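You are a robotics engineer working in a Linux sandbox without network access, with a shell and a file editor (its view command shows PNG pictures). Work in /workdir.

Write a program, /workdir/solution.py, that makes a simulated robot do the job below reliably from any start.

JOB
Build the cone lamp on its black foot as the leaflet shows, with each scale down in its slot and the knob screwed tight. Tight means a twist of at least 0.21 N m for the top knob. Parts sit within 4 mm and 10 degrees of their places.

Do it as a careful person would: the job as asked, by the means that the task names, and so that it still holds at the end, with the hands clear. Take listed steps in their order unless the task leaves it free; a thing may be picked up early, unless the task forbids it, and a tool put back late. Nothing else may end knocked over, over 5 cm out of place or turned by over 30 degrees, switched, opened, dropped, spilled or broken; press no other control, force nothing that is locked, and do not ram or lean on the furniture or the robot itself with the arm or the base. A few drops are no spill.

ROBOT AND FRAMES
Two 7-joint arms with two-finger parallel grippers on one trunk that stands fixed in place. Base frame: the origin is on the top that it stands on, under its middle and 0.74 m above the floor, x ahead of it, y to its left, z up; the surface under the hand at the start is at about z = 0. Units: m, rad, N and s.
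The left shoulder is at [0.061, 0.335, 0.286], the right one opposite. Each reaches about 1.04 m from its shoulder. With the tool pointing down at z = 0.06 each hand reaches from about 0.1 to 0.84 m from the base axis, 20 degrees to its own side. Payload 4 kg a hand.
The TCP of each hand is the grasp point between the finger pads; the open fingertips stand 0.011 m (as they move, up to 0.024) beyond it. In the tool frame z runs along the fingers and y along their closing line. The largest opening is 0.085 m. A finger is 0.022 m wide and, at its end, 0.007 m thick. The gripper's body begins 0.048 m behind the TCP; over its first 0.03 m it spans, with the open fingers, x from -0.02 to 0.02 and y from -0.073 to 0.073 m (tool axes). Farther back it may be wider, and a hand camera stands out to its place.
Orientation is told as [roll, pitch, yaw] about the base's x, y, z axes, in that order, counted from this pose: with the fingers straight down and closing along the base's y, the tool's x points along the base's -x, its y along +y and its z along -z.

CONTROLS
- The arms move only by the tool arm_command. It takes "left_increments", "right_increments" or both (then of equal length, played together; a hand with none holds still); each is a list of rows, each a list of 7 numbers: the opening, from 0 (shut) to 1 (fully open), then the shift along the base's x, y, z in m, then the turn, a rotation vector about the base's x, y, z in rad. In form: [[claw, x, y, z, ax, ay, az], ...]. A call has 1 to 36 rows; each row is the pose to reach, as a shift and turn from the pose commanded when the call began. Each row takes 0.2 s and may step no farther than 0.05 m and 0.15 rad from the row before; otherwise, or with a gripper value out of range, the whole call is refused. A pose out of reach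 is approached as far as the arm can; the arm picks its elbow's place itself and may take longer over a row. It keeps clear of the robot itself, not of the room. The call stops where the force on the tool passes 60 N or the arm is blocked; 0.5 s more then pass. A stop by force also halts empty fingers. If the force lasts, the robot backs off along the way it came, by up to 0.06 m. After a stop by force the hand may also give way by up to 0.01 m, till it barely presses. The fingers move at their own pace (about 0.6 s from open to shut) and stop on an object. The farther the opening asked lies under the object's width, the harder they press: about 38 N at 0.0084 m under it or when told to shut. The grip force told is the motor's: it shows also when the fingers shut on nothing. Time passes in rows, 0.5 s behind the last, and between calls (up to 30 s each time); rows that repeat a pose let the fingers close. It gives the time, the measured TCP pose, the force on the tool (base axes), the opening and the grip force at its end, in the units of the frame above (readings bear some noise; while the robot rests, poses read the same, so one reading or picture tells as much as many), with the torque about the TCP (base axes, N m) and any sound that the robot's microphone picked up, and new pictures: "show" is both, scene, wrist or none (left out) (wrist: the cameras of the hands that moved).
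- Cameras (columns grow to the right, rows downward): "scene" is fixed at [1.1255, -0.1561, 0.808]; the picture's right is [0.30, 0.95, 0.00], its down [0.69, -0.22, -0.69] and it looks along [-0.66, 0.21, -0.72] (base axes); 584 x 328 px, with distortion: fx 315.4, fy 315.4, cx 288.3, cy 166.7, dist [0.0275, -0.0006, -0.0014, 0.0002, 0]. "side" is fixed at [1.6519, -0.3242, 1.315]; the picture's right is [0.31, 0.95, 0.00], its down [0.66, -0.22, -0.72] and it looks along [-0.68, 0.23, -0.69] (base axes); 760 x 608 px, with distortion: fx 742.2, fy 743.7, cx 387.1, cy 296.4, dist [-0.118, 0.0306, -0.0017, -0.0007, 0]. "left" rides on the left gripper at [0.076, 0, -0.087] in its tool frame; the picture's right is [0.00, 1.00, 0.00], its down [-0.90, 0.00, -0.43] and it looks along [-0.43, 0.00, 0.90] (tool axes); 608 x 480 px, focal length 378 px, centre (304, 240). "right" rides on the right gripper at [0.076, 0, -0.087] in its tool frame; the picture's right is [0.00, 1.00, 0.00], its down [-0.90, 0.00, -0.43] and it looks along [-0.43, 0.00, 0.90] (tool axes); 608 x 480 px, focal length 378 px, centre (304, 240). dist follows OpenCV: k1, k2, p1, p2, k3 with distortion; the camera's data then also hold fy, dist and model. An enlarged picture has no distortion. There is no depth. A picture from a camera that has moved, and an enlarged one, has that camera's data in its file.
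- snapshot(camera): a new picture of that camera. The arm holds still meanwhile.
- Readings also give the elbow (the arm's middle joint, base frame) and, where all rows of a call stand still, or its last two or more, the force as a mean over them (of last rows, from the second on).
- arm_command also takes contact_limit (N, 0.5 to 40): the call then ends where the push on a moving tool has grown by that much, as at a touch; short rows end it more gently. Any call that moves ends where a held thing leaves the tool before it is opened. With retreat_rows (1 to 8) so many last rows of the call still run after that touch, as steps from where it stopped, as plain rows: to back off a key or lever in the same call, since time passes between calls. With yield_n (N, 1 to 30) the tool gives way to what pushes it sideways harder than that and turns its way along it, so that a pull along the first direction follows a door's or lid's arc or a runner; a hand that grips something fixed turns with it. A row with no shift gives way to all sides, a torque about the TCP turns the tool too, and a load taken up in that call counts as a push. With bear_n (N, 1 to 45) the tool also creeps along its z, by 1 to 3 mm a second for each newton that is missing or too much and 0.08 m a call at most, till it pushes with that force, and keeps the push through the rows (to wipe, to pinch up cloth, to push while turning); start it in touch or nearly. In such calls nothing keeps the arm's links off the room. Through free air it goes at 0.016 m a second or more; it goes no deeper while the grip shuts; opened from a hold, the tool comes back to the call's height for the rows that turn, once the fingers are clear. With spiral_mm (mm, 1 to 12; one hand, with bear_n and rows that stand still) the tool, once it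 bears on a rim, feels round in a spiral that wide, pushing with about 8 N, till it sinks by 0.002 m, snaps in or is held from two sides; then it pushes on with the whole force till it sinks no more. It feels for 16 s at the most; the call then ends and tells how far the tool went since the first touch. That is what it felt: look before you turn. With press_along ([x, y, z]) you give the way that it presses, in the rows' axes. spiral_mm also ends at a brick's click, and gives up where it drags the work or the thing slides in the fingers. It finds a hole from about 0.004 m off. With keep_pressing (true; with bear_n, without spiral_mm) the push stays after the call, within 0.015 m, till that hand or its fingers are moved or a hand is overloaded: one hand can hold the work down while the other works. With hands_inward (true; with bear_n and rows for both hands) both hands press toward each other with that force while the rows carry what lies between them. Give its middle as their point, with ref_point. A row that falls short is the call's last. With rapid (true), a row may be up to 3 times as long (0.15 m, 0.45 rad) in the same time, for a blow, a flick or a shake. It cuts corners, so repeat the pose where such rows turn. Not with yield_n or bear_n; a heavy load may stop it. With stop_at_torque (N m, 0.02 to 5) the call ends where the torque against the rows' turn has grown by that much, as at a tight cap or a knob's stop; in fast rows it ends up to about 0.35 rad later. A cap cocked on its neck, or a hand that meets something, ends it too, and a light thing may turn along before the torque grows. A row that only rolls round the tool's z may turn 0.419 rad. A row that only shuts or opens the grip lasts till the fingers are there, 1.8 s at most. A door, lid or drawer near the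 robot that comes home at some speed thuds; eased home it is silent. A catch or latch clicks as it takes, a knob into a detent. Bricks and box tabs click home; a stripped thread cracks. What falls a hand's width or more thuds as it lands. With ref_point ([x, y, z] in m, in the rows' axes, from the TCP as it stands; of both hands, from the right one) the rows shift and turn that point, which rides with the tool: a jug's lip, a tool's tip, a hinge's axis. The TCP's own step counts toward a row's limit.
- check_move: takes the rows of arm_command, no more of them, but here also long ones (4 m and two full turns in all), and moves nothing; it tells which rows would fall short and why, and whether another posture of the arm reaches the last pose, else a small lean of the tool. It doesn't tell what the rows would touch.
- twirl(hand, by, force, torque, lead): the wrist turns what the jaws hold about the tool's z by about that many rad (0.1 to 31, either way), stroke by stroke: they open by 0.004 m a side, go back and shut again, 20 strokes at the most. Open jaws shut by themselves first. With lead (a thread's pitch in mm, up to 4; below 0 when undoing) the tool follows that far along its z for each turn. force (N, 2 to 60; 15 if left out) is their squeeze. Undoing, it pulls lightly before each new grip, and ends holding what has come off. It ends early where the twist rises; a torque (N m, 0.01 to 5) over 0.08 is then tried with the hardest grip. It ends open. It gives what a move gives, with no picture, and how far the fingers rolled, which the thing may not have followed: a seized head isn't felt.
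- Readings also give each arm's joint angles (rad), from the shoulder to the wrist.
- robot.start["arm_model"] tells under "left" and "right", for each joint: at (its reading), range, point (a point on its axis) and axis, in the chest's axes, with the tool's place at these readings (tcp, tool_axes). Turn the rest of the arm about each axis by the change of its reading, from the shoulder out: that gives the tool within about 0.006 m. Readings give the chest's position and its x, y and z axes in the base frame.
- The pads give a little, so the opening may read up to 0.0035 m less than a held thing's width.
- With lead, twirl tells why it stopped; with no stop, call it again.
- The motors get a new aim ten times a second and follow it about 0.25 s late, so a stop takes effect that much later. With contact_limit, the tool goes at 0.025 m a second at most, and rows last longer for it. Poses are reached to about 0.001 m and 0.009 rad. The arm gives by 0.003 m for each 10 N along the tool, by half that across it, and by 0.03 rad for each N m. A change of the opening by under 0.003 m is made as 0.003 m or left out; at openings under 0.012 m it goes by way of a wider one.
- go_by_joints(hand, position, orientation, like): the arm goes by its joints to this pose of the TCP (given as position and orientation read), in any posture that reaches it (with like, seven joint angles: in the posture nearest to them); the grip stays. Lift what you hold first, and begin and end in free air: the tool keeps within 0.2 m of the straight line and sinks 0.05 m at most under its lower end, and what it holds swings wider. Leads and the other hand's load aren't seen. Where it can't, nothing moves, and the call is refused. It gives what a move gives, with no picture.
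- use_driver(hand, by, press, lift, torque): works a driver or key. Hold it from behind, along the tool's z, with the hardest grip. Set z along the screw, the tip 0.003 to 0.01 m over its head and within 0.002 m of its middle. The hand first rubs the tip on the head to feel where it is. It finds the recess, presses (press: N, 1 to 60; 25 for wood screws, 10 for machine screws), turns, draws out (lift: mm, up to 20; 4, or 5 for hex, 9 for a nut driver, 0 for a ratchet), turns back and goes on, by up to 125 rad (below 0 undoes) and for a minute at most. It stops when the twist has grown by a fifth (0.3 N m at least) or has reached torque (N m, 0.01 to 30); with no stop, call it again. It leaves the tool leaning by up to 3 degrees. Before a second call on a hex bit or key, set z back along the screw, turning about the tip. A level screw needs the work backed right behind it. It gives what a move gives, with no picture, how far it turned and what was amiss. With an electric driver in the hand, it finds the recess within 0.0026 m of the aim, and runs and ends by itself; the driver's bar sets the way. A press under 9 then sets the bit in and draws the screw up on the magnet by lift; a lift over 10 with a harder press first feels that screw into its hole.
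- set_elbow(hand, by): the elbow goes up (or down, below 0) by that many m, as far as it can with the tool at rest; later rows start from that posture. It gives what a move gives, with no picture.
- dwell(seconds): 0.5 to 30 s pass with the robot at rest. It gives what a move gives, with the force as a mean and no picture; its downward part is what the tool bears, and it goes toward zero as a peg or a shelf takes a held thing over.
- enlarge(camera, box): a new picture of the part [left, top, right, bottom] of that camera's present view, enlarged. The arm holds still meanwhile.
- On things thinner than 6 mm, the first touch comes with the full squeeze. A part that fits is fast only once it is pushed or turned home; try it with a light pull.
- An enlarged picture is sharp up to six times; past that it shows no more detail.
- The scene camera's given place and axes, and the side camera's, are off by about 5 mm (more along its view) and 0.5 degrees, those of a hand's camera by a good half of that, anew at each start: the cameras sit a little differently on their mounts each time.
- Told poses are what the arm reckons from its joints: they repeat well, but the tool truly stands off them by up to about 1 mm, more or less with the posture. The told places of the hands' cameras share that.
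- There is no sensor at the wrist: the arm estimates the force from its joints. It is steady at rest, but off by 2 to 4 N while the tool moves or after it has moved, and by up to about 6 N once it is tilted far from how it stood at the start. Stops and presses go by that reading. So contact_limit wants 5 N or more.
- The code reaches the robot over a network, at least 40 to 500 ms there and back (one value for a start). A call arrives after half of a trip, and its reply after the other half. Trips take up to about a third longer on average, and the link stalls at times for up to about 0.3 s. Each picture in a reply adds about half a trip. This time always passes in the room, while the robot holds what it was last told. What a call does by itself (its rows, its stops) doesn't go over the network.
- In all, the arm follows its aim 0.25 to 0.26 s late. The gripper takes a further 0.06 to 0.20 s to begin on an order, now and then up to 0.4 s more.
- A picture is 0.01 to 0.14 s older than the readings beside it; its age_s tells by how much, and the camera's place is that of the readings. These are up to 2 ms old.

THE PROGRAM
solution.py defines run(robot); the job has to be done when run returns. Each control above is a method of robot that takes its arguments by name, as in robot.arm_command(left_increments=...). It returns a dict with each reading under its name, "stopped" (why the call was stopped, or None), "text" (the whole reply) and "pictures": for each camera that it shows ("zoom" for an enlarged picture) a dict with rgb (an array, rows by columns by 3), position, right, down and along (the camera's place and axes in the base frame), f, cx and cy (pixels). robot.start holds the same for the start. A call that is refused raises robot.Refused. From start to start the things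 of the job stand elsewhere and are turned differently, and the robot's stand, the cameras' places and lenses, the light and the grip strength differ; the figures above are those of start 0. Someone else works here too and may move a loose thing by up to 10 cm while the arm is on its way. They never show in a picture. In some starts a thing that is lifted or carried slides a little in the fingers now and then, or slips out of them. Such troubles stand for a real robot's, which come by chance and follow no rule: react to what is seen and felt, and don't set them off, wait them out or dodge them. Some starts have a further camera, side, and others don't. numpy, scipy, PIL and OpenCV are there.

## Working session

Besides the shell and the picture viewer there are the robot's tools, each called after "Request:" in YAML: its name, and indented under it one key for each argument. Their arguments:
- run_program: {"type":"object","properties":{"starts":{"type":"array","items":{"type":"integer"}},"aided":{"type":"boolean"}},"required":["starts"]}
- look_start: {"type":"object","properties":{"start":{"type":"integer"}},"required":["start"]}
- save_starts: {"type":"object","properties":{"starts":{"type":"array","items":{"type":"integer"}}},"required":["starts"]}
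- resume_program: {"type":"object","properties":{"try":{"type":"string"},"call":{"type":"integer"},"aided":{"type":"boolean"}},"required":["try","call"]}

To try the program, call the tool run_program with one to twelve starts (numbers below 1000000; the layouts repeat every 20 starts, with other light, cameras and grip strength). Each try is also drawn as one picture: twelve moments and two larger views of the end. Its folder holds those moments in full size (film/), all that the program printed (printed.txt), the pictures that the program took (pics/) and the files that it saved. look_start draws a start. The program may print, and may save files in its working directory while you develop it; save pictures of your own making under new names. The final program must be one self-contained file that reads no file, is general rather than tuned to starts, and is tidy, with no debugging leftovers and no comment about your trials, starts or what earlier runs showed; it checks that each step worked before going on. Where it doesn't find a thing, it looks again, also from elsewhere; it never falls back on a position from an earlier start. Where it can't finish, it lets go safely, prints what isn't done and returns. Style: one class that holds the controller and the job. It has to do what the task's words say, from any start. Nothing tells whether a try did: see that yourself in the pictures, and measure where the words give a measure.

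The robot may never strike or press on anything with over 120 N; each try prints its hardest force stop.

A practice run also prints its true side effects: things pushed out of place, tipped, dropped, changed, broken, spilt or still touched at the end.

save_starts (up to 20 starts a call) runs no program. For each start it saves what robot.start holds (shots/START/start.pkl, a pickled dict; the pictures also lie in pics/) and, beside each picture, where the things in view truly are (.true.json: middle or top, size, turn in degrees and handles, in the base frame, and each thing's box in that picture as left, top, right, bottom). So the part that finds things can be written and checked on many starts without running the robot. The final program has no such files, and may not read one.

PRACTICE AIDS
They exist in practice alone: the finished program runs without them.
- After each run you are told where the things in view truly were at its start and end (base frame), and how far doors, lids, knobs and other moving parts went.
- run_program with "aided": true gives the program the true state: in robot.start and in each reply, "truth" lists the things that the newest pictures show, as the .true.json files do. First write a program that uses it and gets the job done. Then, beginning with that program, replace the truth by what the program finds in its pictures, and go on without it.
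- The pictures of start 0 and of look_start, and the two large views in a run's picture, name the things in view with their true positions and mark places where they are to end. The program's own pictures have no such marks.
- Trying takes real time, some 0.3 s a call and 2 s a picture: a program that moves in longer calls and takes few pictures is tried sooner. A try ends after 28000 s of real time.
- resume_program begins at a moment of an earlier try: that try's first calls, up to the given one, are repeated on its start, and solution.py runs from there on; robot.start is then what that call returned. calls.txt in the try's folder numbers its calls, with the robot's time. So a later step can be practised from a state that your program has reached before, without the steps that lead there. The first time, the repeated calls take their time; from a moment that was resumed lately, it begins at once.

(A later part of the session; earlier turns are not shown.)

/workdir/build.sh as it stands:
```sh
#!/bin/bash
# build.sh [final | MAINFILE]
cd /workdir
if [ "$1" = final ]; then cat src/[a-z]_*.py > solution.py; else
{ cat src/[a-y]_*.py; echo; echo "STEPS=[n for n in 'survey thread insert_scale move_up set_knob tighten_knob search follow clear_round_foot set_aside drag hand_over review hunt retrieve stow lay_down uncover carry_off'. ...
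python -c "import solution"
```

```bash
cd /workdir; sed -n 381,740p src/e_job.py
```

```text
        errors = [*(unknowns[:3] / (4 * MM)), *(unknowns[3:6] / 0.007), unknowns[8] / (0.3 * MM)]
        for s in sightings:
            due = inv(s.told @ mount) @ post @ pose(z=s.height)
            a, b = due[:3, 3], s.seen[:3, 3]
            errors += [*((unit(a) - unit(b)) * norm(a) / (0.2 * MM)),
                       wrap(6 * heading(inv(s.seen) @ due)) / 0.024 if s.tip else (norm(a) - norm(b)) / (0.5 * MM)]
        return errors

    def find(self, shape, views, level, give):
        """Searches the views for a shape, and new ones from elsewhere if they don't show it."""
        for stations in ([], SECOND_VIEWS[:2], SECOND_VIEWS[2:]):
            views += self.overviews(stations)
            fit = detect(shape, views, level, give, self.screens())
            if merit(fit) > (0.52 if hasattr(shape, "grips") else 0.4):
                break
        if merit(fit) < 0.4:
            raise RuntimeError(f"the {shape.name} was not found")
        return fit.T

    def survey(self):
        """Finds the foot, the racks with their scales, and the loose parts."""
        self.things = []
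        for hand in self.hands:
            self.add(ARM_BASE, pose(*hand.shoulder[:2]))
            self.park(hand)
        views = self.overviews(OVERVIEWS)
        rim = self.find(FOOT_RIM, views, MAT_TOP, (0.01, 0.01, 1e-3, 1e-4, 1e-4, 1e-4))
        self.foot = self.add(FOOT, pose(*rim[:2, 3]))
        for hand in self.hands[::-1]:
            self.calibrate(hand)
            self.station(hand, *self.foot.T[:2, 3], 0.52, hand.side * 135)
            views.append(self.look(hand))
        for view in views:
            view.T = view.told @ view.hand.mount
        self.racks, self.scales, give = [], [], (0.01, 0.01, 1e-3, 0.003, 0.003, 0.1)
        for shape, kind in zip(RACKS, SCALES):
            T = self.find(shape, views, RACK_TOP, give)
            T = max((refine(shape, T @ pose(y=y), views, give, 4 * MM, self.screens()) for y in (0, -0.1, 0.1)),
                    key=merit).T
            self.racks.append(self.add(shape.board, pose(*T[:2, 3], RACK_TOP, rz=heading(T))))
            self.scales.append([self.add(kind, self.racks[-1].T @ slot, self.racks[-1]) for slot in shape.slots])
        along = unit(self.racks[0].T[:3, 3] - self.racks[1].T[:3, 3])
        self.kit = pose(*(self.racks[0].T[:2, 3] + self.racks[1].T[:2, 3]) / 2, rz=np.arctan2(along[1], along[0]))
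        for fixture in (LEAFLET, PEG):
            self.add(fixture, self.kit)
        *self.rings, self.sleeve, self.knob = (self.add(shape, self.find(shape, views, MAT_TOP / 2, RESTING))
                                               for shape in (*RINGS, SLEEVE, KNOB))

    def inspect(self, hand, part):
        """Looks closely at a part, and tells whether it is about where it should be."""
        views, screens = [self.look(hand, part)], self.screens(part)
        if part.seat:
            fit = locate(part.shape, part.T, views, part.T @ spread(x=(4 * MM, MM), y=(4 * MM, MM)),
                         (0.003, 0.003, 0.0007, 0.02, 0.04, 0.03), MM, screens)
        else:
            guesses = spread(x=(6 * MM, 1.5 * MM), y=(6 * MM, 1.5 * MM), z=(6 * MM, 3 * MM)) @ part.T
            fit = locate(part.shape, part.T, views, guesses, RESTING, 1.5 * MM, screens)
        if merit(fit) < 0.35:
            return False
        part.T = fit.T
        self.measure_turn(part, views[0])
        if part.seat and hasattr(part.seat.shape, "kind") and lean(fit.T) < 2 * DEG:
            slot = inv(part.seat.T) @ fit.T
            part.seat.slots[self.slot_of(part)] = pose(*slot[:2, 3], rz=heading(slot))
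        return True

    def measure_turn(self, part, view):
        """Finds by a ring's slots whether it has turned about its own axis."""
        if len(part.slots):
            give, screens = (0.002, 0.002, 0.001, 0.01, 0.01, 0.02), self.screens(part)
            kept = refine(part.shape, part.T, [view], give, MM, screens)
            turned = locate(part.shape, part.T, [view], part.T @ spread(rz=(np.pi / len(part.slots), 0.02)), give,
                            1.5 * MM, screens)
            if turned.share > kept.share + 0.06:
                part.T = turned.T

    @staticmethod
    def slot_of(scale):
        return length((scale.seat.T @ scale.seat.slots - scale.T)[:, :3, 3]).argmin()

    def look_down(self, thing, height):
        """A whole picture from over a thing, taken with a free hand."""
        hand = min(self.hands, key=lambda hand: bool(hand.load) + norm(thing.T[:2, 3] - hand.shoulder[:2]))
        x, y = thing.T[:2, 3] - hand.shoulder[:2]
        spot = hand.shoulder[:2] + unit(np.array([x, y])) * np.clip(np.hypot(x, y), 0.33, 0.65)
        self.station(hand, *spot, height, np.arctan2(-y, -x) / DEG)
        return self.look(hand)

    def look_round(self, point, *things):
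        """Pictures of a point from four sides, as slanted as a hand can reach: whole, or enlarged round some things."""
        views, tree = [], self.obstacles()
        tilt, aside, distance = np.array(list(itertools.product((10, 0, -10, -20), (0.2, -0.2, 0.6), (0.4, 0.32)))).T
        for yaw in heading(self.kit) + np.arange(4) * np.pi / 2:
            eyes = tool(yaw + aside, tilt * DEG) @ CAMERA
            eyes[:, :3, 3] = point - distance[:, None] * eyes[:, :3, 2]
            tools, liking = eyes @ inv(CAMERA), tilt / 8 - 3 * np.abs(aside) + 10 * distance
            costs = np.array([self.effort(hand, tools, hand_balls(WIDEST), tree) - liking for hand in self.hands])
            index, best = np.unravel_index(costs.argmin(), costs.shape)
            if costs.min() < TOO_COSTLY:
                with contextlib.suppress(RuntimeError):
                    self.travel(self.hands[index], tools[best], WIDEST)
                views.append(self.look(self.hands[index], *things, margin=0.05))
        return views

    def perches(self, part):
        """Where a falling part may be caught: where it came from, in a home nearby, or on the tip of the post."""
        homes = sorted((base.T @ place for base, place in self.homes(part)), key=lambda T: norm((T - part.T)[:2, 3]))
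        if is_scale(part):
            return [part.origin, *homes[:2]]
        return [part.origin, homes[0], pose(z=HEX_TOP - carry(homes[0], part.shape.cloud)[:, 2].min()) @ homes[0]]

    def glimpses(self, part):
        """Fits of a part that may lie any way, the likeliest first, from ever more pictures."""
        views, screens, perches = [self.look_down(part, 0.42)], self.screens(part), [part.T, *self.perches(part)]
        for spot, reach, stations in ((part.T, 0, []), (part.T, 0.06, []), (part.origin, 0.08, []),
                                      (part.T, 0.12, OVERVIEWS), (part.T, 0.2, SECOND_VIEWS)):
            fits = []
            if reach:
                views += self.overviews(stations) or self.look_round(np.r_[spot[:2, 3], max(spot[2, 3], 0.12) / 2])
                fits = tumbled(part.shape, views, spot[:2, 3], reach, perches, self.others(part), self.chance)
            fits += [refine(part.shape, T, views, RESTING, 4 * MM, screens) for T in perches]
            yield sorted([*fits, detect(part.shape, views, MAT_TOP / 2, RESTING, screens)], key=weight, reverse=True)

    def proof(self, part, T):
        """How well close looks from several sides bear out a part's pose, and the pose that they give."""
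        views = self.look_round(carry(T, part.shape.cloud).mean(0), Record(shape=part.shape, T=T))
        T = refine(part.shape, T, views, np.repeat([5 * MM, 0.1], 3), 7 * MM, self.screens(part)).T
        guesses = spread(x=(3 * MM, MM), y=(3 * MM, MM), z=(3 * MM, 1.5 * MM)) @ T
        fits = [locate(part.shape, T, [view], guesses, np.repeat([2 * MM, 0.05], 3), MM, self.screens(part))
                for view in views]
        shares, counts = np.array([(0.2, 25), *((fit.share, fit.count) for fit in fits)]).T
        return np.exp(np.average(np.log(shares + 0.05), weights=counts)) - 0.05, T

    def search(self, part):
        """Finds a part that is not where it was; one that has fallen into a home sits there."""
        if part.seat and self.follow(part.seat):
            return
        part.seat, part.seen, tried = None, False, []
        for fits in self.glimpses(part):
            fresh = (fit for fit in fits if weight(fit) > 0.27 and all(differ(part.shape, fit.T, T) for _, T in tried))
            for fit in itertools.islice(fresh, 2):
                worth, T = self.proof(part, fit.T)
                tried.append((worth + weight(fit), fit.T))
                if tried[-1][0] > 0.85:
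                    return self.found(part, T)
        worth, T = max(tried, key=lambda trial: trial[0], default=(0, None))
        if worth < 0.62:
            raise RuntimeError(f"the {part.shape.name} was not found")
        self.found(part, T)

    def found(self, part, T):
        part.T, part.seen = T, True
        for base, place in self.homes(part):
            aside = pose(*np.clip((T - base.T @ place)[:2, 3], -0.012, 0.012) * (base is self.foot))
            if self.sits(T, aside @ base.T @ place):
                self.shift(base, aside)
                part.T, part.seat = base.T @ place, base
                return

    @staticmethod
    def sits(T, place, distance=3 * MM, angle=6 * DEG):
        error = twist(inv(place) @ T)
        return norm(error[:3]) < distance and norm(error[3:]) < angle

    def follow(self, stand):
        """Finds the foot or a rack anew, with all that sits on it, and tells whether it has moved."""
        while stand.seat:
            stand = stand.seat
        members = [stand, *self.seated_on(stand)]
        members += [scale for member in members[1:] for scale in self.seated_on(member)]
        whole = join(*(moved(inv(stand.T) @ member.T, member.shape) for member in members), name=stand.shape.name)
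        guesses = stand.T @ spread(x=(0.11, 5 * MM), y=(0.11, 5 * MM), rz=(0.5, 0.05))
        fit = locate(whole, stand.T, [self.look_down(stand, 0.52)], guesses, (0.01, 0.01, 1e-4, 1e-4, 1e-4, 0.05),
                     4 * MM, self.screens(*members))
        if merit(fit) < 0.35:
            raise RuntimeError(f"the {stand.shape.name} was not found")
        change = inv(stand.T) @ fit.T
        self.shift(stand, fit.T @ inv(stand.T))
        return norm(change[:2, 3]) + 0.1 * abs(heading(change)) > 3 * MM

    def check_lamp(self, hand, *things, turn=0.0):
        """Finds the lamp's axis by its topmost part, and that part's yaw if it may have turned."""
        top = [self.foot, *self.seated_on(self.foot)][-1]
        view, scales = self.look(hand, top, *things, margin=8 * MM), self.seated_on(top)
        if hasattr(top.shape, "slots"):
            heads = (moved(top.slots[self.slot_of(scale)], HEAD) for scale in scales)
            shape = join(top.shape, *heads, name=top.shape.name)
        else:
            tip = moved(inv(top.T) @ self.foot.T, POST_TIP)
            shape = join(FOOT_RIM if top is self.foot else top.shape, tip, name=top.shape.name)
        guesses = top.T @ spread(x=(3 * MM, MM), y=(3 * MM, MM), rz=(turn, 0.02))
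        fit = locate(shape, top.T, [view], guesses, (0.002, 0.002, 0.0004, 0.002, 0.002, turn / 2 + 0.004), MM,
                     self.screens(top))
        if merit(fit) < 0.18:
            return None
        self.shift(self.foot, pose(*(fit.T - top.T)[:2, 3]))
        self.shift(top, pose(*fit.T[:3, 3], rz=heading(fit.T)) @ inv(top.T) if top.seat else pose())
        return view

    def measure_hold(self, hand, view):
        """Finds how the load sits in the fingers now."""
        part, tcp = hand.load, self.tcp(hand)
        pads = pose(z=fingertip(hand.grips.width) - 6 * MM)
        shape, T, screens = moved(inv(pads) @ hand.hold, part.shape), tcp @ pads, self.screens(part)
        fit = kept = refine(shape, T, [view], (0.0005, 0.0007, 0.0005, 0.01, 0.02, 0.01), 1.5 * MM, screens)
        sunk = np.concatenate([pose(z=z * MM) @ T @ spread(x=(6 * MM, MM), z=(6 * MM, 2 * MM), ry=(0.06, 0.03))
                               for z in (0, -8, -16)])
        for swing in sorted(np.arange(-7, 8) * 0.15, key=abs):
            if abs(swing) < 0.35 or merit(fit) < 0.35:
                slid = locate(shape, T @ pose(ry=swing), [view], sunk @ pose(ry=swing),
                              (0.003, 0.001, 0.003, 0.02, 0.1, 0.02), MM, screens)
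                fit = slid if merit(slid) > max(merit(fit), merit(kept) + 0.1) else fit
        if merit(fit) < 0.3:
            raise RuntimeError(f"the {part.shape.name} doesn't show in the fingers")
        part.T = fit.T @ inv(pads) @ hand.hold
        self.measure_turn(part, view)
        hand.hold = inv(tcp) @ part.T

    def measure_swing(self, giver, taker):
        """Finds with the cameras of both hands how a load has swung about the pads that hold it."""
        part, pads = giver.load, pose(z=fingertip(giver.grips.width) - 6 * MM)
        views = [self.look(hand, part, margin=0.025) for hand in (giver, taker)]
        shape, T, fit = moved(inv(pads) @ giver.hold, part.shape), self.tcp(giver) @ pads, NO_FIT
        for swing in sorted(np.arange(-3, 4) * 0.4, key=abs):
            guesses = pose(*self.chance.normal(0, (3 * MM, MM, 3 * MM, 0.12, 0.2, 0.12), (20000, 6)).T)
            swung = locate(shape, T @ pose(ry=swing), views, T @ pose(ry=swing) @ guesses, np.repeat([3 * MM, 0.1], 3),
                           3 * MM, [views[0].fingers])
            fit = swung if merit(swung) > merit(fit) + 0.03 else fit
        if merit(fit) < 0.2:
            raise RuntimeError(f"the {part.shape.name} doesn't show in the fingers")
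        part.T = fit.T @ inv(pads) @ giver.hold
        giver.hold = inv(self.tcp(giver)) @ part.T

    # ------------------------------------------------------------ handling

    def take(self, part, goals, rise, grips=None):
        """Picks a part up in a way that suits one of the goals, and gives that plan."""
        plan = self.seize(part, goals, rise, grips)
        self.feel(plan.hand, pose(*(0.27 * plan.lift)) @ plan.hand.aim, 30)
        self.glide(plan.hand, pose(*plan.lift) @ part.origin @ plan.grip)
        return plan

    def seize(self, part, goals, rise, grips):
        for looks in range(6):
            plan = self.plan(part, goals, rise, grips)
            if plan.cost > TOO_COSTLY:
                if not looks:
                    self.search(part)
                raise RuntimeError(f"there is no way to bring the {part.shape.name} to its place")
            hand, lift, expected = plan.hand, pose(*plan.lift), part.T
            self.travel(hand, lift @ part.T @ plan.grip, plan.grips.width + PLAY)
            if not self.inspect(hand, part):
                self.search(part)
            elif self.sits(part.T, expected, 8 * MM, 9 * DEG) and self.grasp(hand, part, plan.grips, plan.grip, lift):
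                return plan
        raise RuntimeError(f"the {part.shape.name} could not be taken")

    def grasp(self, hand, part, grips, grip, lift):
        """Goes in and shuts the fingers; draws back if the part is not between them."""
        goal = part.T @ grip
        self.glide(hand, lift @ goal)
        self.feel(hand, goal)
        if norm(self.tcp(hand)[:3, 3] - goal[:3, 3]) < 4 * MM:
            self.set_fingers(hand, grips.width - 10 * MM)
            if max(grips.width - 4.5 * MM, SHUT) < self.width(hand) < grips.width + 2 * MM:
                hand.load, hand.hold, hand.grips = part, inv(self.tcp(hand)) @ part.T, grips
                part.origin, part.seat = part.T, None
                self.misgrips.clear()
                return True
        self.misgrips.append(goal)
        self.set_fingers(hand, grips.width + PLAY)
        self.glide(hand, lift @ goal)
        return False

    def release(self, hand, seat):
        """Eases off, lets go and draws back."""
        self.feel(hand, pose(z=self.tcp(hand)[2, 3] - hand.aim[2, 3]) @ hand.aim, 30)
        hand.load.seat, hand.load = seat, None
        self.set_fingers(hand, hand.grips.width + PLAY)
        self.feel(hand, pose(z=15 * MM) @ hand.aim, 15)
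        self.glide(hand, pose(z=0.035) @ hand.aim)

    def lower(self, hand, goal, entry):
        """Brings the load down through a mouth that it meets at entry above its goal.

        Where it binds, the hand follows the way it is pushed aside. Tells whether it is home.
        """
        final, height = goal @ inv(hand.hold), entry
        self.glide(hand, pose(z=entry + 3 * MM) @ final)
        for depth, step in ((entry - 7 * MM, 1.5 * MM), (3 * MM, 4 * MM), (-2.5 * MM, 1.5 * MM)):
            stalls = 0
            while height > depth + 1.5 * MM:
                self.feel(hand, pose(z=depth) @ final, 9, step)
                before, height = height, hand.load.T[2, 3] - goal[2, 3]
                if height < max(depth, 0.5 * MM) + 1.8 * MM:
                    break
                stalls += height > before - 0.5 * MM
                if stalls > 2 or height > entry - 0.5 * MM:
                    return False
                final = pose(*(self.tcp(hand) - hand.aim)[:2, 3]) @ final
        return True

    def hover(self, hand, base, place, rise):
        """Holds the load over its place, with both freshly measured, and gives that place's pose."""
        for _ in range(3):
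            over = pose(z=rise) @ base.T @ place @ inv(hand.hold)
            if base is self.foot:
                back, side = -unit(over[:3, 0] * (1, 1, 0)), over[:3, 1]
                over = min((pose(*(0.08 * (back + k * side))) @ over for k in (1, -1)),
                           key=lambda T: strain(hand.shoulder, T))
            self.travel(hand, over)
            if base.seat or base is self.foot:
                view = self.check_lamp(hand, hand.load)
            else:
                view = self.look(hand, hand.load)
            if view:
                self.measure_hold(hand, self.look(hand, hand.load) if base is self.foot else view)
                tools = pose(z=np.array([2 * MM, rise])) @ base.T @ place @ inv(hand.hold)
                if self.effort(hand, tools, hand_balls(hand.grips.width), self.obstacles(hand.load)).max() > TOO_COSTLY:
                    raise RuntimeError(f"the {hand.load.shape.name} has slid too far in the fingers")
                self.glide(hand, tools[1])
                return base.T @ place
            self.follow(base)
        raise RuntimeError("the lamp doesn't show clearly")

    def put(self, hand, base, place, entry, rise):
        """Fits the load to a place on a thing and lets go; after a miss it looks again and aims aside."""
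        part = hand.load
        for aside in MISSES:
            goal = self.hover(hand, base, place, rise)
            if self.lower(hand, pose(*(goal[:3, :2] @ aside * MM)) @ goal, entry):
                self.release(hand, base)
                part.T = pose(z=part.T[2, 3] - goal[2, 3]) @ goal
                return
            self.feel(hand, pose(z=goal[2, 3] + rise - part.T[2, 3]) @ hand.aim, 30)
        raise RuntimeError(f"the {part.shape.name} doesn't go in")

    def ease(self, hand, goals):
        """For each goal, the cost of bringing the load down there as it is held, and of letting go."""
        tools = DESCENT @ pose(z=2 * MM) @ goals @ inv(hand.hold)
        return self.effort(hand, tools, hand_balls(hand.grips.width + PLAY), self.obstacles(hand.load)).max(0)

    def set_down(self, hand):
        """Sets the load down on a free piece of the mat, upright if the hand can."""
        places = np.concatenate(self.free_places(hand.load))
        costs = self.ease(hand, places) + 15 * (lean(places) > 1e-3)
        if costs.min() > TOO_COSTLY:
            return self.lay_down(hand)
        goal = places[costs.argmin()]
        self.travel(hand, pose(z=0.03) @ goal @ inv(hand.hold))
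        self.measure_hold(hand, self.look(hand, hand.load))
        self.glide(hand, pose(z=0.012) @ goal @ inv(hand.hold))
        self.feel(hand, pose(z=-3 * MM) @ goal @ inv(hand.hold), 7, 1.5 * MM)
        self.release(hand, None)

    def lay_down(self, hand):
        """Lowers the load on to a free piece of the mat however it is held, and lets go."""
        part = hand.load
        overs = pose(*(self.free_places(part)[0][::12] - part.T)[:, :2, 3].T) @ hand.aim
        overs[:, 2, 3] += MAT_TOP + 0.03 - carry(part.T, part.shape.cloud)[:, 2].min()
```

```bash
cd /workdir; sed -n 741,1084p src/e_job.py; cat src/z_run.py
```

```text
        overs = (pose(z=np.arange(6) * 0.03)[:, None] @ overs).reshape(-1, 4, 4)
        over = overs[np.argmin(self.ease(hand, overs @ hand.hold) + 100 * overs[:, 2, 3])]
        self.travel(hand, over)
        self.feel(hand, pose(z=-0.06) @ over)
        part.seen = False
        self.release(hand, None)

    def vacant(self, base):
        return np.delete(base.slots, [self.slot_of(scale) for scale in self.seated_on(base)], axis=0)

    def vacancies(self, *bases):
        return [(base, slot) for base in bases for slot in self.vacant(base)]

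    def homes(self, part):
        """The vacant places for a part, each with the thing that has it; a scale may also go into any rack."""
        if not is_scale(part):
            return [(self.foot, place) for place in self.places(part)]
        rings = [ring for ring, kind in zip(self.rings, SCALES) if kind is part.shape and ring.seat]
        return self.vacancies(*self.racks, *rings)

    def places(self, part):
        """The poses on the foot in which a part rests on what is there already, or the knob on its thread."""
        if part is self.knob:
            return pose(z=THREAD_TOP, rz=np.arange(32) * 11.25 * DEG)
        height = FOOT_TOP + sum(below.shape.height for below in self.seated_on(self.foot) if below is not part)
        if part is self.sleeve:
            places = pose(z=height, rz=np.arange(32) * 11.25 * DEG)
            return np.concatenate([places, places @ pose(z=SLEEVE.height, rx=np.pi)])
        places = pose(z=height, rz=np.arange(30, 390, 60) * DEG)
        if part.shape.fold == 3:  # the leaflet has one small scale pointing to its reader's right
            return places[np.cos(3 * heading(inv(self.kit) @ self.foot.T @ places)) < 0.1]
        return places

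    def stow(self, hand):
        """Frees a hand: a scale goes into a vacant slot, in a rack if it can, and anything else on to the table."""
        if not is_scale(hand.load):
            return self.set_down(hand)
        homes = self.homes(hand.load)
        costs = self.ease(hand, np.array([base.T @ slot for base, slot in homes]))
        if costs.min() > TOO_COSTLY:
            return self.lay_down(hand)
        self.put(hand, *homes[np.argmin(costs + [8 * bool(base.seat) for base, _ in homes])], TAB, 0.02)

    def set_aside(self, part):
        """Brings a part toward a free piece of the mat: by carrying it there, from hand to hand, or by sliding it."""
        for places in self.free_places(part):
            cost = self.plan(part, places, 0.03).cost
            if cost < TOO_COSTLY:
                break
        if cost > TOO_COSTLY and self.handiest(part, part.shape.makeshifts).grips:
            self.set_down(self.hand_over(part))
        elif cost < 10 or not (self.drag(part) or cost > TOO_COSTLY and self.uncover(part)):
            self.set_down(self.take(part, places, 0.03).hand)

    def uncover(self, part):
        """Moves the scale that hangs nearest to a part to a rack's slot far off, and tells whether that can be done."""
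        def distance(T):
            return norm((T @ pose(x=0.03) - part.T)[:2, 3])

        near = [scale for rack in self.racks for scale in self.seated_on(rack) if distance(scale.T) < 0.13]
        homes = [(rack, slot) for rack, slot in self.vacancies(*self.racks) if distance(rack.T @ slot) > 0.15]
        if not (near and homes):
            return False
        scale = min(near, key=lambda scale: distance(scale.T))
        self.move_up(scale, homes, scale.T)
        return True

    def drag(self, part):
        """Slides a part to where it is easier to take, and tells whether there is such a way."""
        best = part.T[2, 3] < 0.09 and self.best_drag(part)
        if not best:
            return False
        hand, part.origin, part.seen = best.hand, part.T, False
        self.misgrips.append(best.ends[0])
        self.travel(hand, best.ends[1], 0)
        if not best.hooked or self.inspect(hand, part):
            start, clear = pose(*(part.T - part.origin)[:2, 3]) @ best.ends
            self.glide(hand, clear)
            touched = not self.feel(hand, pose(z=-0.01 * best.hooked) @ start, 7 if best.hooked else 12, 2 * MM)
            if touched == best.hooked:
                start = pose(z=-1.5 * MM * best.hooked) @ hand.aim
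                self.glide(hand, start)
                self.feel(hand, best.ways[-1] @ start, 14)
                slid = pose(*(hand.aim - start)[:2, 3])
                part.T = best.poses[length((best.ways - slid)[:, :2, 3]).argmin()]
                clear = slid @ clear if best.hooked else clear
                self.glide(hand, clear if best.hooked else start)
            self.glide(hand, clear)
        return True

    def meeting(self, giver, taker, poses):
        """The giver's pose and the taker's grip with which the load, in one of some poses, changes hands best."""
        grips, tree = giver.load.shape.passing_grips, self.obstacles(giver.load)
        giving, taking = poses[:, None] @ inv(giver.hold), poses[:, None] @ grips.tools
        costs = grips.costs + clash(grips.tools, grips.width + PLAY, inv(giver.hold), giver.grips.width + PLAY)
        for hand, tools, width in ((giver, giving, giver.grips.width), (taker, taking, grips.width)):
            costs = costs + self.effort(hand, tools, hand_balls(width), tree)
            costs += strain(hand.shoulder, tools @ pose(z=-0.11)) + 4 * tools[..., 1:3, 2] @ (hand.side, 0.5)
        if costs.min() > TOO_COSTLY:
            raise RuntimeError(f"the hands can't pass the {giver.load.shape.name} to each other")
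        best, grip = np.unravel_index(costs.argmin(), costs.shape)
        return giving[best, 0], grips.tools[grip]

    def hand_over(self, part):
        """Takes a part by a makeshift and passes it to the other hand, which it gives."""
        plan = self.take(part, part.T[None], 0.03, self.handiest(part, part.shape.makeshifts).grips)
        giver, taker = sorted(self.hands, key=lambda hand: hand is not plan.hand)
        grips, origin = part.shape.passing_grips, part.origin
        giving, grip = self.meeting(giver, taker, pose(0.42, 0, 0.42) @ any_way(self.chance, 4000))
        self.travel(giver, giving)
        self.go(taker, part.T @ grip @ pose(z=-0.11), grips.width + PLAY)
        self.measure_swing(giver, taker)
        grip = self.meeting(giver, taker, part.T[None])[1]
        self.glide(taker, part.T @ grip @ pose(z=-0.11))
        for _ in range(2):
            lift = pose(*(-0.045 * (part.T @ grip)[:3, 2]))
            self.glide(taker, lift @ part.T @ grip)
            if not self.inspect(taker, part):
                raise RuntimeError(f"the {part.shape.name} doesn't show in the fingers")
            giver.hold = inv(self.tcp(giver)) @ part.T
        if not self.grasp(taker, part, grips, grip, lift):
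            raise RuntimeError(f"the {part.shape.name} could not be handed over")
        giver.load, part.origin = None, origin
        self.set_fingers(giver, giver.grips.width + PLAY)
        self.glide(giver, giver.aim @ pose(z=-0.11))
        return taker

    def recover(self):
        """Empties the hands."""
        for hand in self.hands:
            with contextlib.suppress(RuntimeError):
                if hand.load:
                    self.stow(hand)
            if hand.load:
                self.lay_down(hand)

    def attempt(self, step, *arguments, tries=8):
        """Runs a step, and begins it anew where it went wrong."""
        for tries_left in reversed(range(tries)):
            try:
                self.recover()
                return step(*arguments)
            except self.troubles as trouble:
                if not tries_left:
                    raise
                print(f"Trying again: {trouble}.")

    # ------------------------------------------------------------ the steps of the leaflet

    def make_reachable(self, part, goals, rise, limit=TOO_COSTLY, scene=None):
        """Finds a loose part if it is lost, and moves it or what is in its way until it can be brought to a goal."""
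        for bound in (limit, limit, limit, TOO_COSTLY, TOO_COSTLY):
            if not part.seen:
                self.search(part)
            if part.seat or self.plan(part, goals, rise, scene=scene).cost < bound:
                return
            self.set_aside(part)

    def thread(self, part):
        """Puts the sleeve or a ring on the post, down to what is there already."""
        places = self.places(part)
        height = places[0, 2, 3]
        rise = POST_TOP + 0.014 - height
        self.make_reachable(part, self.foot.T @ places, rise)
        if not part.seat:
            plan = self.take(part, self.foot.T @ places, rise)
            self.put(plan.hand, self.foot, places[plan.index], HEX_TOP - height, rise)
        part.T = pose(*self.foot.T[:2, 3], height, rz=heading(part.T))
        self.things.sort(key=lambda thing: thing is part)
        hand = self.nearest_hand(part)
        self.set_fingers(hand, WIDEST)
        if not self.check_lamp(hand, turn=0.1 * bool(part.shape.fold)):
            part.seat, part.seen = None, False
            raise RuntimeError(f"the {part.shape.name} doesn't show on the post")

    def nearest_hand(self, thing):
        return min(self.hands, key=lambda hand: norm((hand.aim - thing.T)[:3, 3]))

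    def clear_round_foot(self):
        """Moves the loose parts to which the shade would bar the way; one that can't be moved yet waits its turn."""
        goals = self.foot.T @ pose(z=POST_TOP, rz=np.arange(12) * 30 * DEG)
        for tier, part in enumerate((*self.rings[1:], self.knob), 1):
            later = self.others(self.sleeve, *self.rings[:tier], *itertools.chain(*self.scales[:tier]))
            with contextlib.suppress(*self.troubles):
                self.attempt(self.make_reachable, part, goals, 0.01, 5, [*later, Record(shape=SHADE, T=self.foot.T)],
                             tries=3)

    def insert_scale(self, ring, scales):
        """Brings the next scale to a slot of its ring; one that can't go there is put into a better place first."""
        waiting, slots = [scale for scale in scales if scale.seat and scale.seat is not ring], self.vacant(ring)
        for scale in scales:
            if not scale.seat and not (waiting and self.can_wait(scale)):
                return self.retrieve(scale, bool(waiting))
        if not waiting:
            return
        costs = np.minimum([[plan.cost for plan in self.plans(scale, ring.T @ slots, 0.02)] for scale in waiting], 100)
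        k, slot = min(zip(*linear_sum_assignment(costs)), key=lambda pair: costs[pair])
        scale = waiting[k]
        if costs[k, slot] > TOO_COSTLY:
            return self.move_up(scale, self.vacancies(*self.racks), ring.T @ slots[slot])
        hand = self.take(scale, ring.T @ slots[[slot]], 0.02).hand
        self.put(hand, ring, slots[slot], TAB, 0.02)
        self.set_fingers(hand, WIDEST)
        if not self.confirm(scale, self.check_lamp(hand, scale, turn=0.08) or self.look(hand, scale)):
            raise RuntimeError(f"a {scale.shape.name} doesn't sit in its slot")

    def move_up(self, scale, homes, goal):
        """Puts a scale into that one of some homes from which it is best brought to a goal."""
        if not homes:
            raise RuntimeError(f"there is no way to bring the {scale.shape.name} to its place")
        places = np.array([rack.T @ slot for rack, slot in homes])
        onward = [self.plan(Record(shape=scale.shape, T=T, seat=scale.seat), goal[None], 0.02).cost for T in places]
        best = np.argmin(np.add(onward, [plan.cost for plan in self.plans(scale, places, 0.02)]))
        self.put(self.take(scale, places[[best]], 0.02).hand, *homes[best], TAB, 0.02)

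    def can_wait(self, scale):
        """Tells whether a fallen scale lies away from the lamp, where there is more room once its rack is empty."""
        return scale.seen and scale.T[2, 3] < 0.07 and norm((scale.T - self.foot.T)[:2, 3]) > 0.19

    def retrieve(self, scale, others_left):
        """Finds a fallen scale and puts it into a vacant slot; where its head is out of reach it changes hands."""
        self.search(scale)
        if scale.seat:
            return
        for base, slot in self.homes(scale):
            if base.seat and self.sits(scale.T, base.T @ slot, 8.5 * MM, 25 * DEG):
                return self.straighten(scale, base, slot)
        goals, grips = np.array([base.T @ slot for base, slot in self.homes(scale)]), scale.shape.steep_grips
        if self.plan(scale, goals, 0.02, grips).cost < TOO_COSTLY:
            self.stow(self.take(scale, goals, 0.02, grips).hand)
        elif self.handiest(scale, scale.shape.makeshifts).grips:
            self.stow(self.hand_over(scale))
        elif not (others_left and self.can_wait(scale) or self.carry_off(scale) or self.drag(scale)
                  or self.uncover(scale)):
            raise RuntimeError(f"there is no way to take the fallen {scale.shape.name}")

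    def carry_off(self, scale):
        """Brings a scale by any grip to a free piece of the mat, and tells whether that can be done."""
        grips = self.handiest(scale, [scale.shape.steep_grips, *scale.shape.leaf_grips]).grips
        if not grips or length((self.free_places(scale)[0] - scale.T)[:, :2, 3]).min() < 0.1:
            return False
        self.lay_down(self.take(scale, scale.T[None], 0.03, grips).hand)
        return True

    def straighten(self, scale, ring, slot):
        """Pushes a scale home that stands cocked in a slot; a pull would take the ring along."""
        goal = ring.T @ slot
        hand = self.seize(scale, goal[None], 0.02, scale.shape.steep_grips).hand
        for height in (scale.T[2, 3] - goal[2, 3], -2.5 * MM):
            self.feel(hand, pose(z=height) @ goal @ inv(hand.hold), 9, 1.5 * MM)
        self.release(hand, ring)

    def confirm(self, scale, view):
        """Tells whether a scale shows down in its slot; if it doesn't, it counts as loose."""
        slot = scale.seat.T @ scale.seat.slots[self.slot_of(scale)]
        fit = refine(scale.shape, slot, [view], (0.001, 0.001, 0.003, 0.03, 0.05, 0.03), 2 * MM, self.screens(scale))
        scale.T = fit.T
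        if merit(fit) < 0.3 or not self.sits(fit.T, slot):
            scale.seat = None
        return bool(scale.seat)

    def review(self, ring):
        """Looks at a full ring from above, and tells whether all its scales sit in their slots."""
        hand, scales = self.nearest_hand(ring), self.seated_on(ring)
        self.station(hand, *ring.T[:2, 3], 0.42, hand.side * 135)
        if not self.check_lamp(hand, turn=0.08):
            self.follow(ring)
        view = self.look(hand, *scales)
        return all([self.confirm(scale, view) for scale in scales])

    def fill(self, tier):
        """Brings scales to a ring until all its slots are seen to hold one."""
        ring, scales = self.rings[tier], self.scales[tier]
        for _ in range(2 * len(scales) + 16):
            if len(self.vacant(ring)):
                self.attempt(self.insert_scale, ring, scales)
            elif self.attempt(self.review, ring):
                return
        raise RuntimeError(f"not all {scales[0].shape.name}s sit in their slots")

    def set_knob(self):
        """Slips the knob over the stud, down to where the thread begins."""
        places, rise = self.places(self.knob), POST_TOP + 0.014 - THREAD_TOP
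        self.make_reachable(self.knob, self.foot.T @ places, rise)
        if self.knob.seat:
            return
        plan = self.take(self.knob, self.foot.T @ places, rise)
        hand = plan.hand
        for _ in range(4):
            final = self.hover(hand, self.foot, places[plan.index], rise) @ inv(hand.hold)
            self.glide(hand, pose(z=rise - 0.011) @ final)
            self.feel(hand, pose(z=-2 * MM) @ final, 7, 2 * MM)
            if self.knob.T[2, 3] > THREAD_TOP + 3 * MM:
                self.move(hand, np.array([hand.aim] * 3), bear_n=8, spiral_mm=3, press_along=[0, 0, -1])
            if self.knob.T[2, 3] < THREAD_TOP + 3 * MM:
                return self.release(hand, self.foot)
            self.feel(hand, pose(z=rise) @ final, 30)
        raise RuntimeError("the knob doesn't go over the stud")

    def tighten_knob(self):
        """Turns the knob down until it is seen on its seat and has taken the twist."""
        grips, tight = TURNING_GRIPS, False
        for _ in range(8):
            self.knob.T = pose(*self.knob.T[:3, 3], rz=heading(self.knob.T))
            plan = self.plan(self.knob, self.knob.T[None], 0.03, grips)
            hand, grip = plan.hand, pose(rz=heading(self.knob.T)) @ plan.grip
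            self.travel(hand, pose(z=0.03) @ self.knob.T @ plan.grip, grips.width + PLAY)
            if not self.inspect(hand, self.knob):
                self.follow(self.foot)
                continue
            if tight and self.knob.T[2, 3] < HEX_TOP + 2 * MM:
                return
            self.glide(hand, pose(*self.knob.T[:3, 3]) @ grip)
            reply = self.call("twirl", hand=hand.name, by=25, torque=TWIST, lead=1)
            tight = "torque asked for" in (reply["stopped"] or "")
            hand.aim, hand.trust, hand.opening = self.tcp(hand), 1, max(self.width(hand), grips.width + PLAY)
            self.knob.T[2, 3] = max(hand.aim[2, 3] - grip[2, 3], HEX_TOP)
            self.glide(hand, pose(z=0.03) @ hand.aim @ pose(rz=-0.2 * hand.side * self.joints(hand)[6]))
        raise RuntimeError("the knob is not tight")

    def build(self):
        """Does the job; where it can't go on, it lets go and tells what is left."""
        steps = [("finding the parts", partial(self.attempt, self.survey)),
                 ("making room", self.clear_round_foot),
                 ("the sleeve", lambda: self.attempt(self.thread, self.sleeve))]
        for tier, (plate, kind) in enumerate(zip(RINGS, SCALES)):
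            steps += [(f"the {plate.name}", lambda tier=tier: self.attempt(self.thread, self.rings[tier])),
                      (f"the {kind.name}s", partial(self.fill, tier))]
        steps += [("the knob", partial(self.attempt, self.set_knob)),
                  ("tightening the knob", partial(self.attempt, self.tighten_knob))]
        try:
            while steps:
                steps[0][1]()
                steps.pop(0)
            print("The lamp is built and the knob is tight.")
        except self.troubles as trouble:
            print(f"Stopping: {trouble}. Not done: {', '.join(name for name, _ in steps)}.")
        self.withdraw()

    def withdraw(self):
        """Leaves both hands empty and clear of everything."""
        for step in (self.recover, *(partial(self.park, hand) for hand in self.hands)):
            with contextlib.suppress(*self.troubles):
                step()


def run(robot):
    cv2.setNumThreads(1)
    Lamp(robot).build()
```

```bash
cd /workdir; ./build.sh final && cp solution.py final_061.py; awk 'length>120' solution.py | wc -l; grep -n "open(\|pickle\|environ" solution.py
nproc
```

```text
0
2
```

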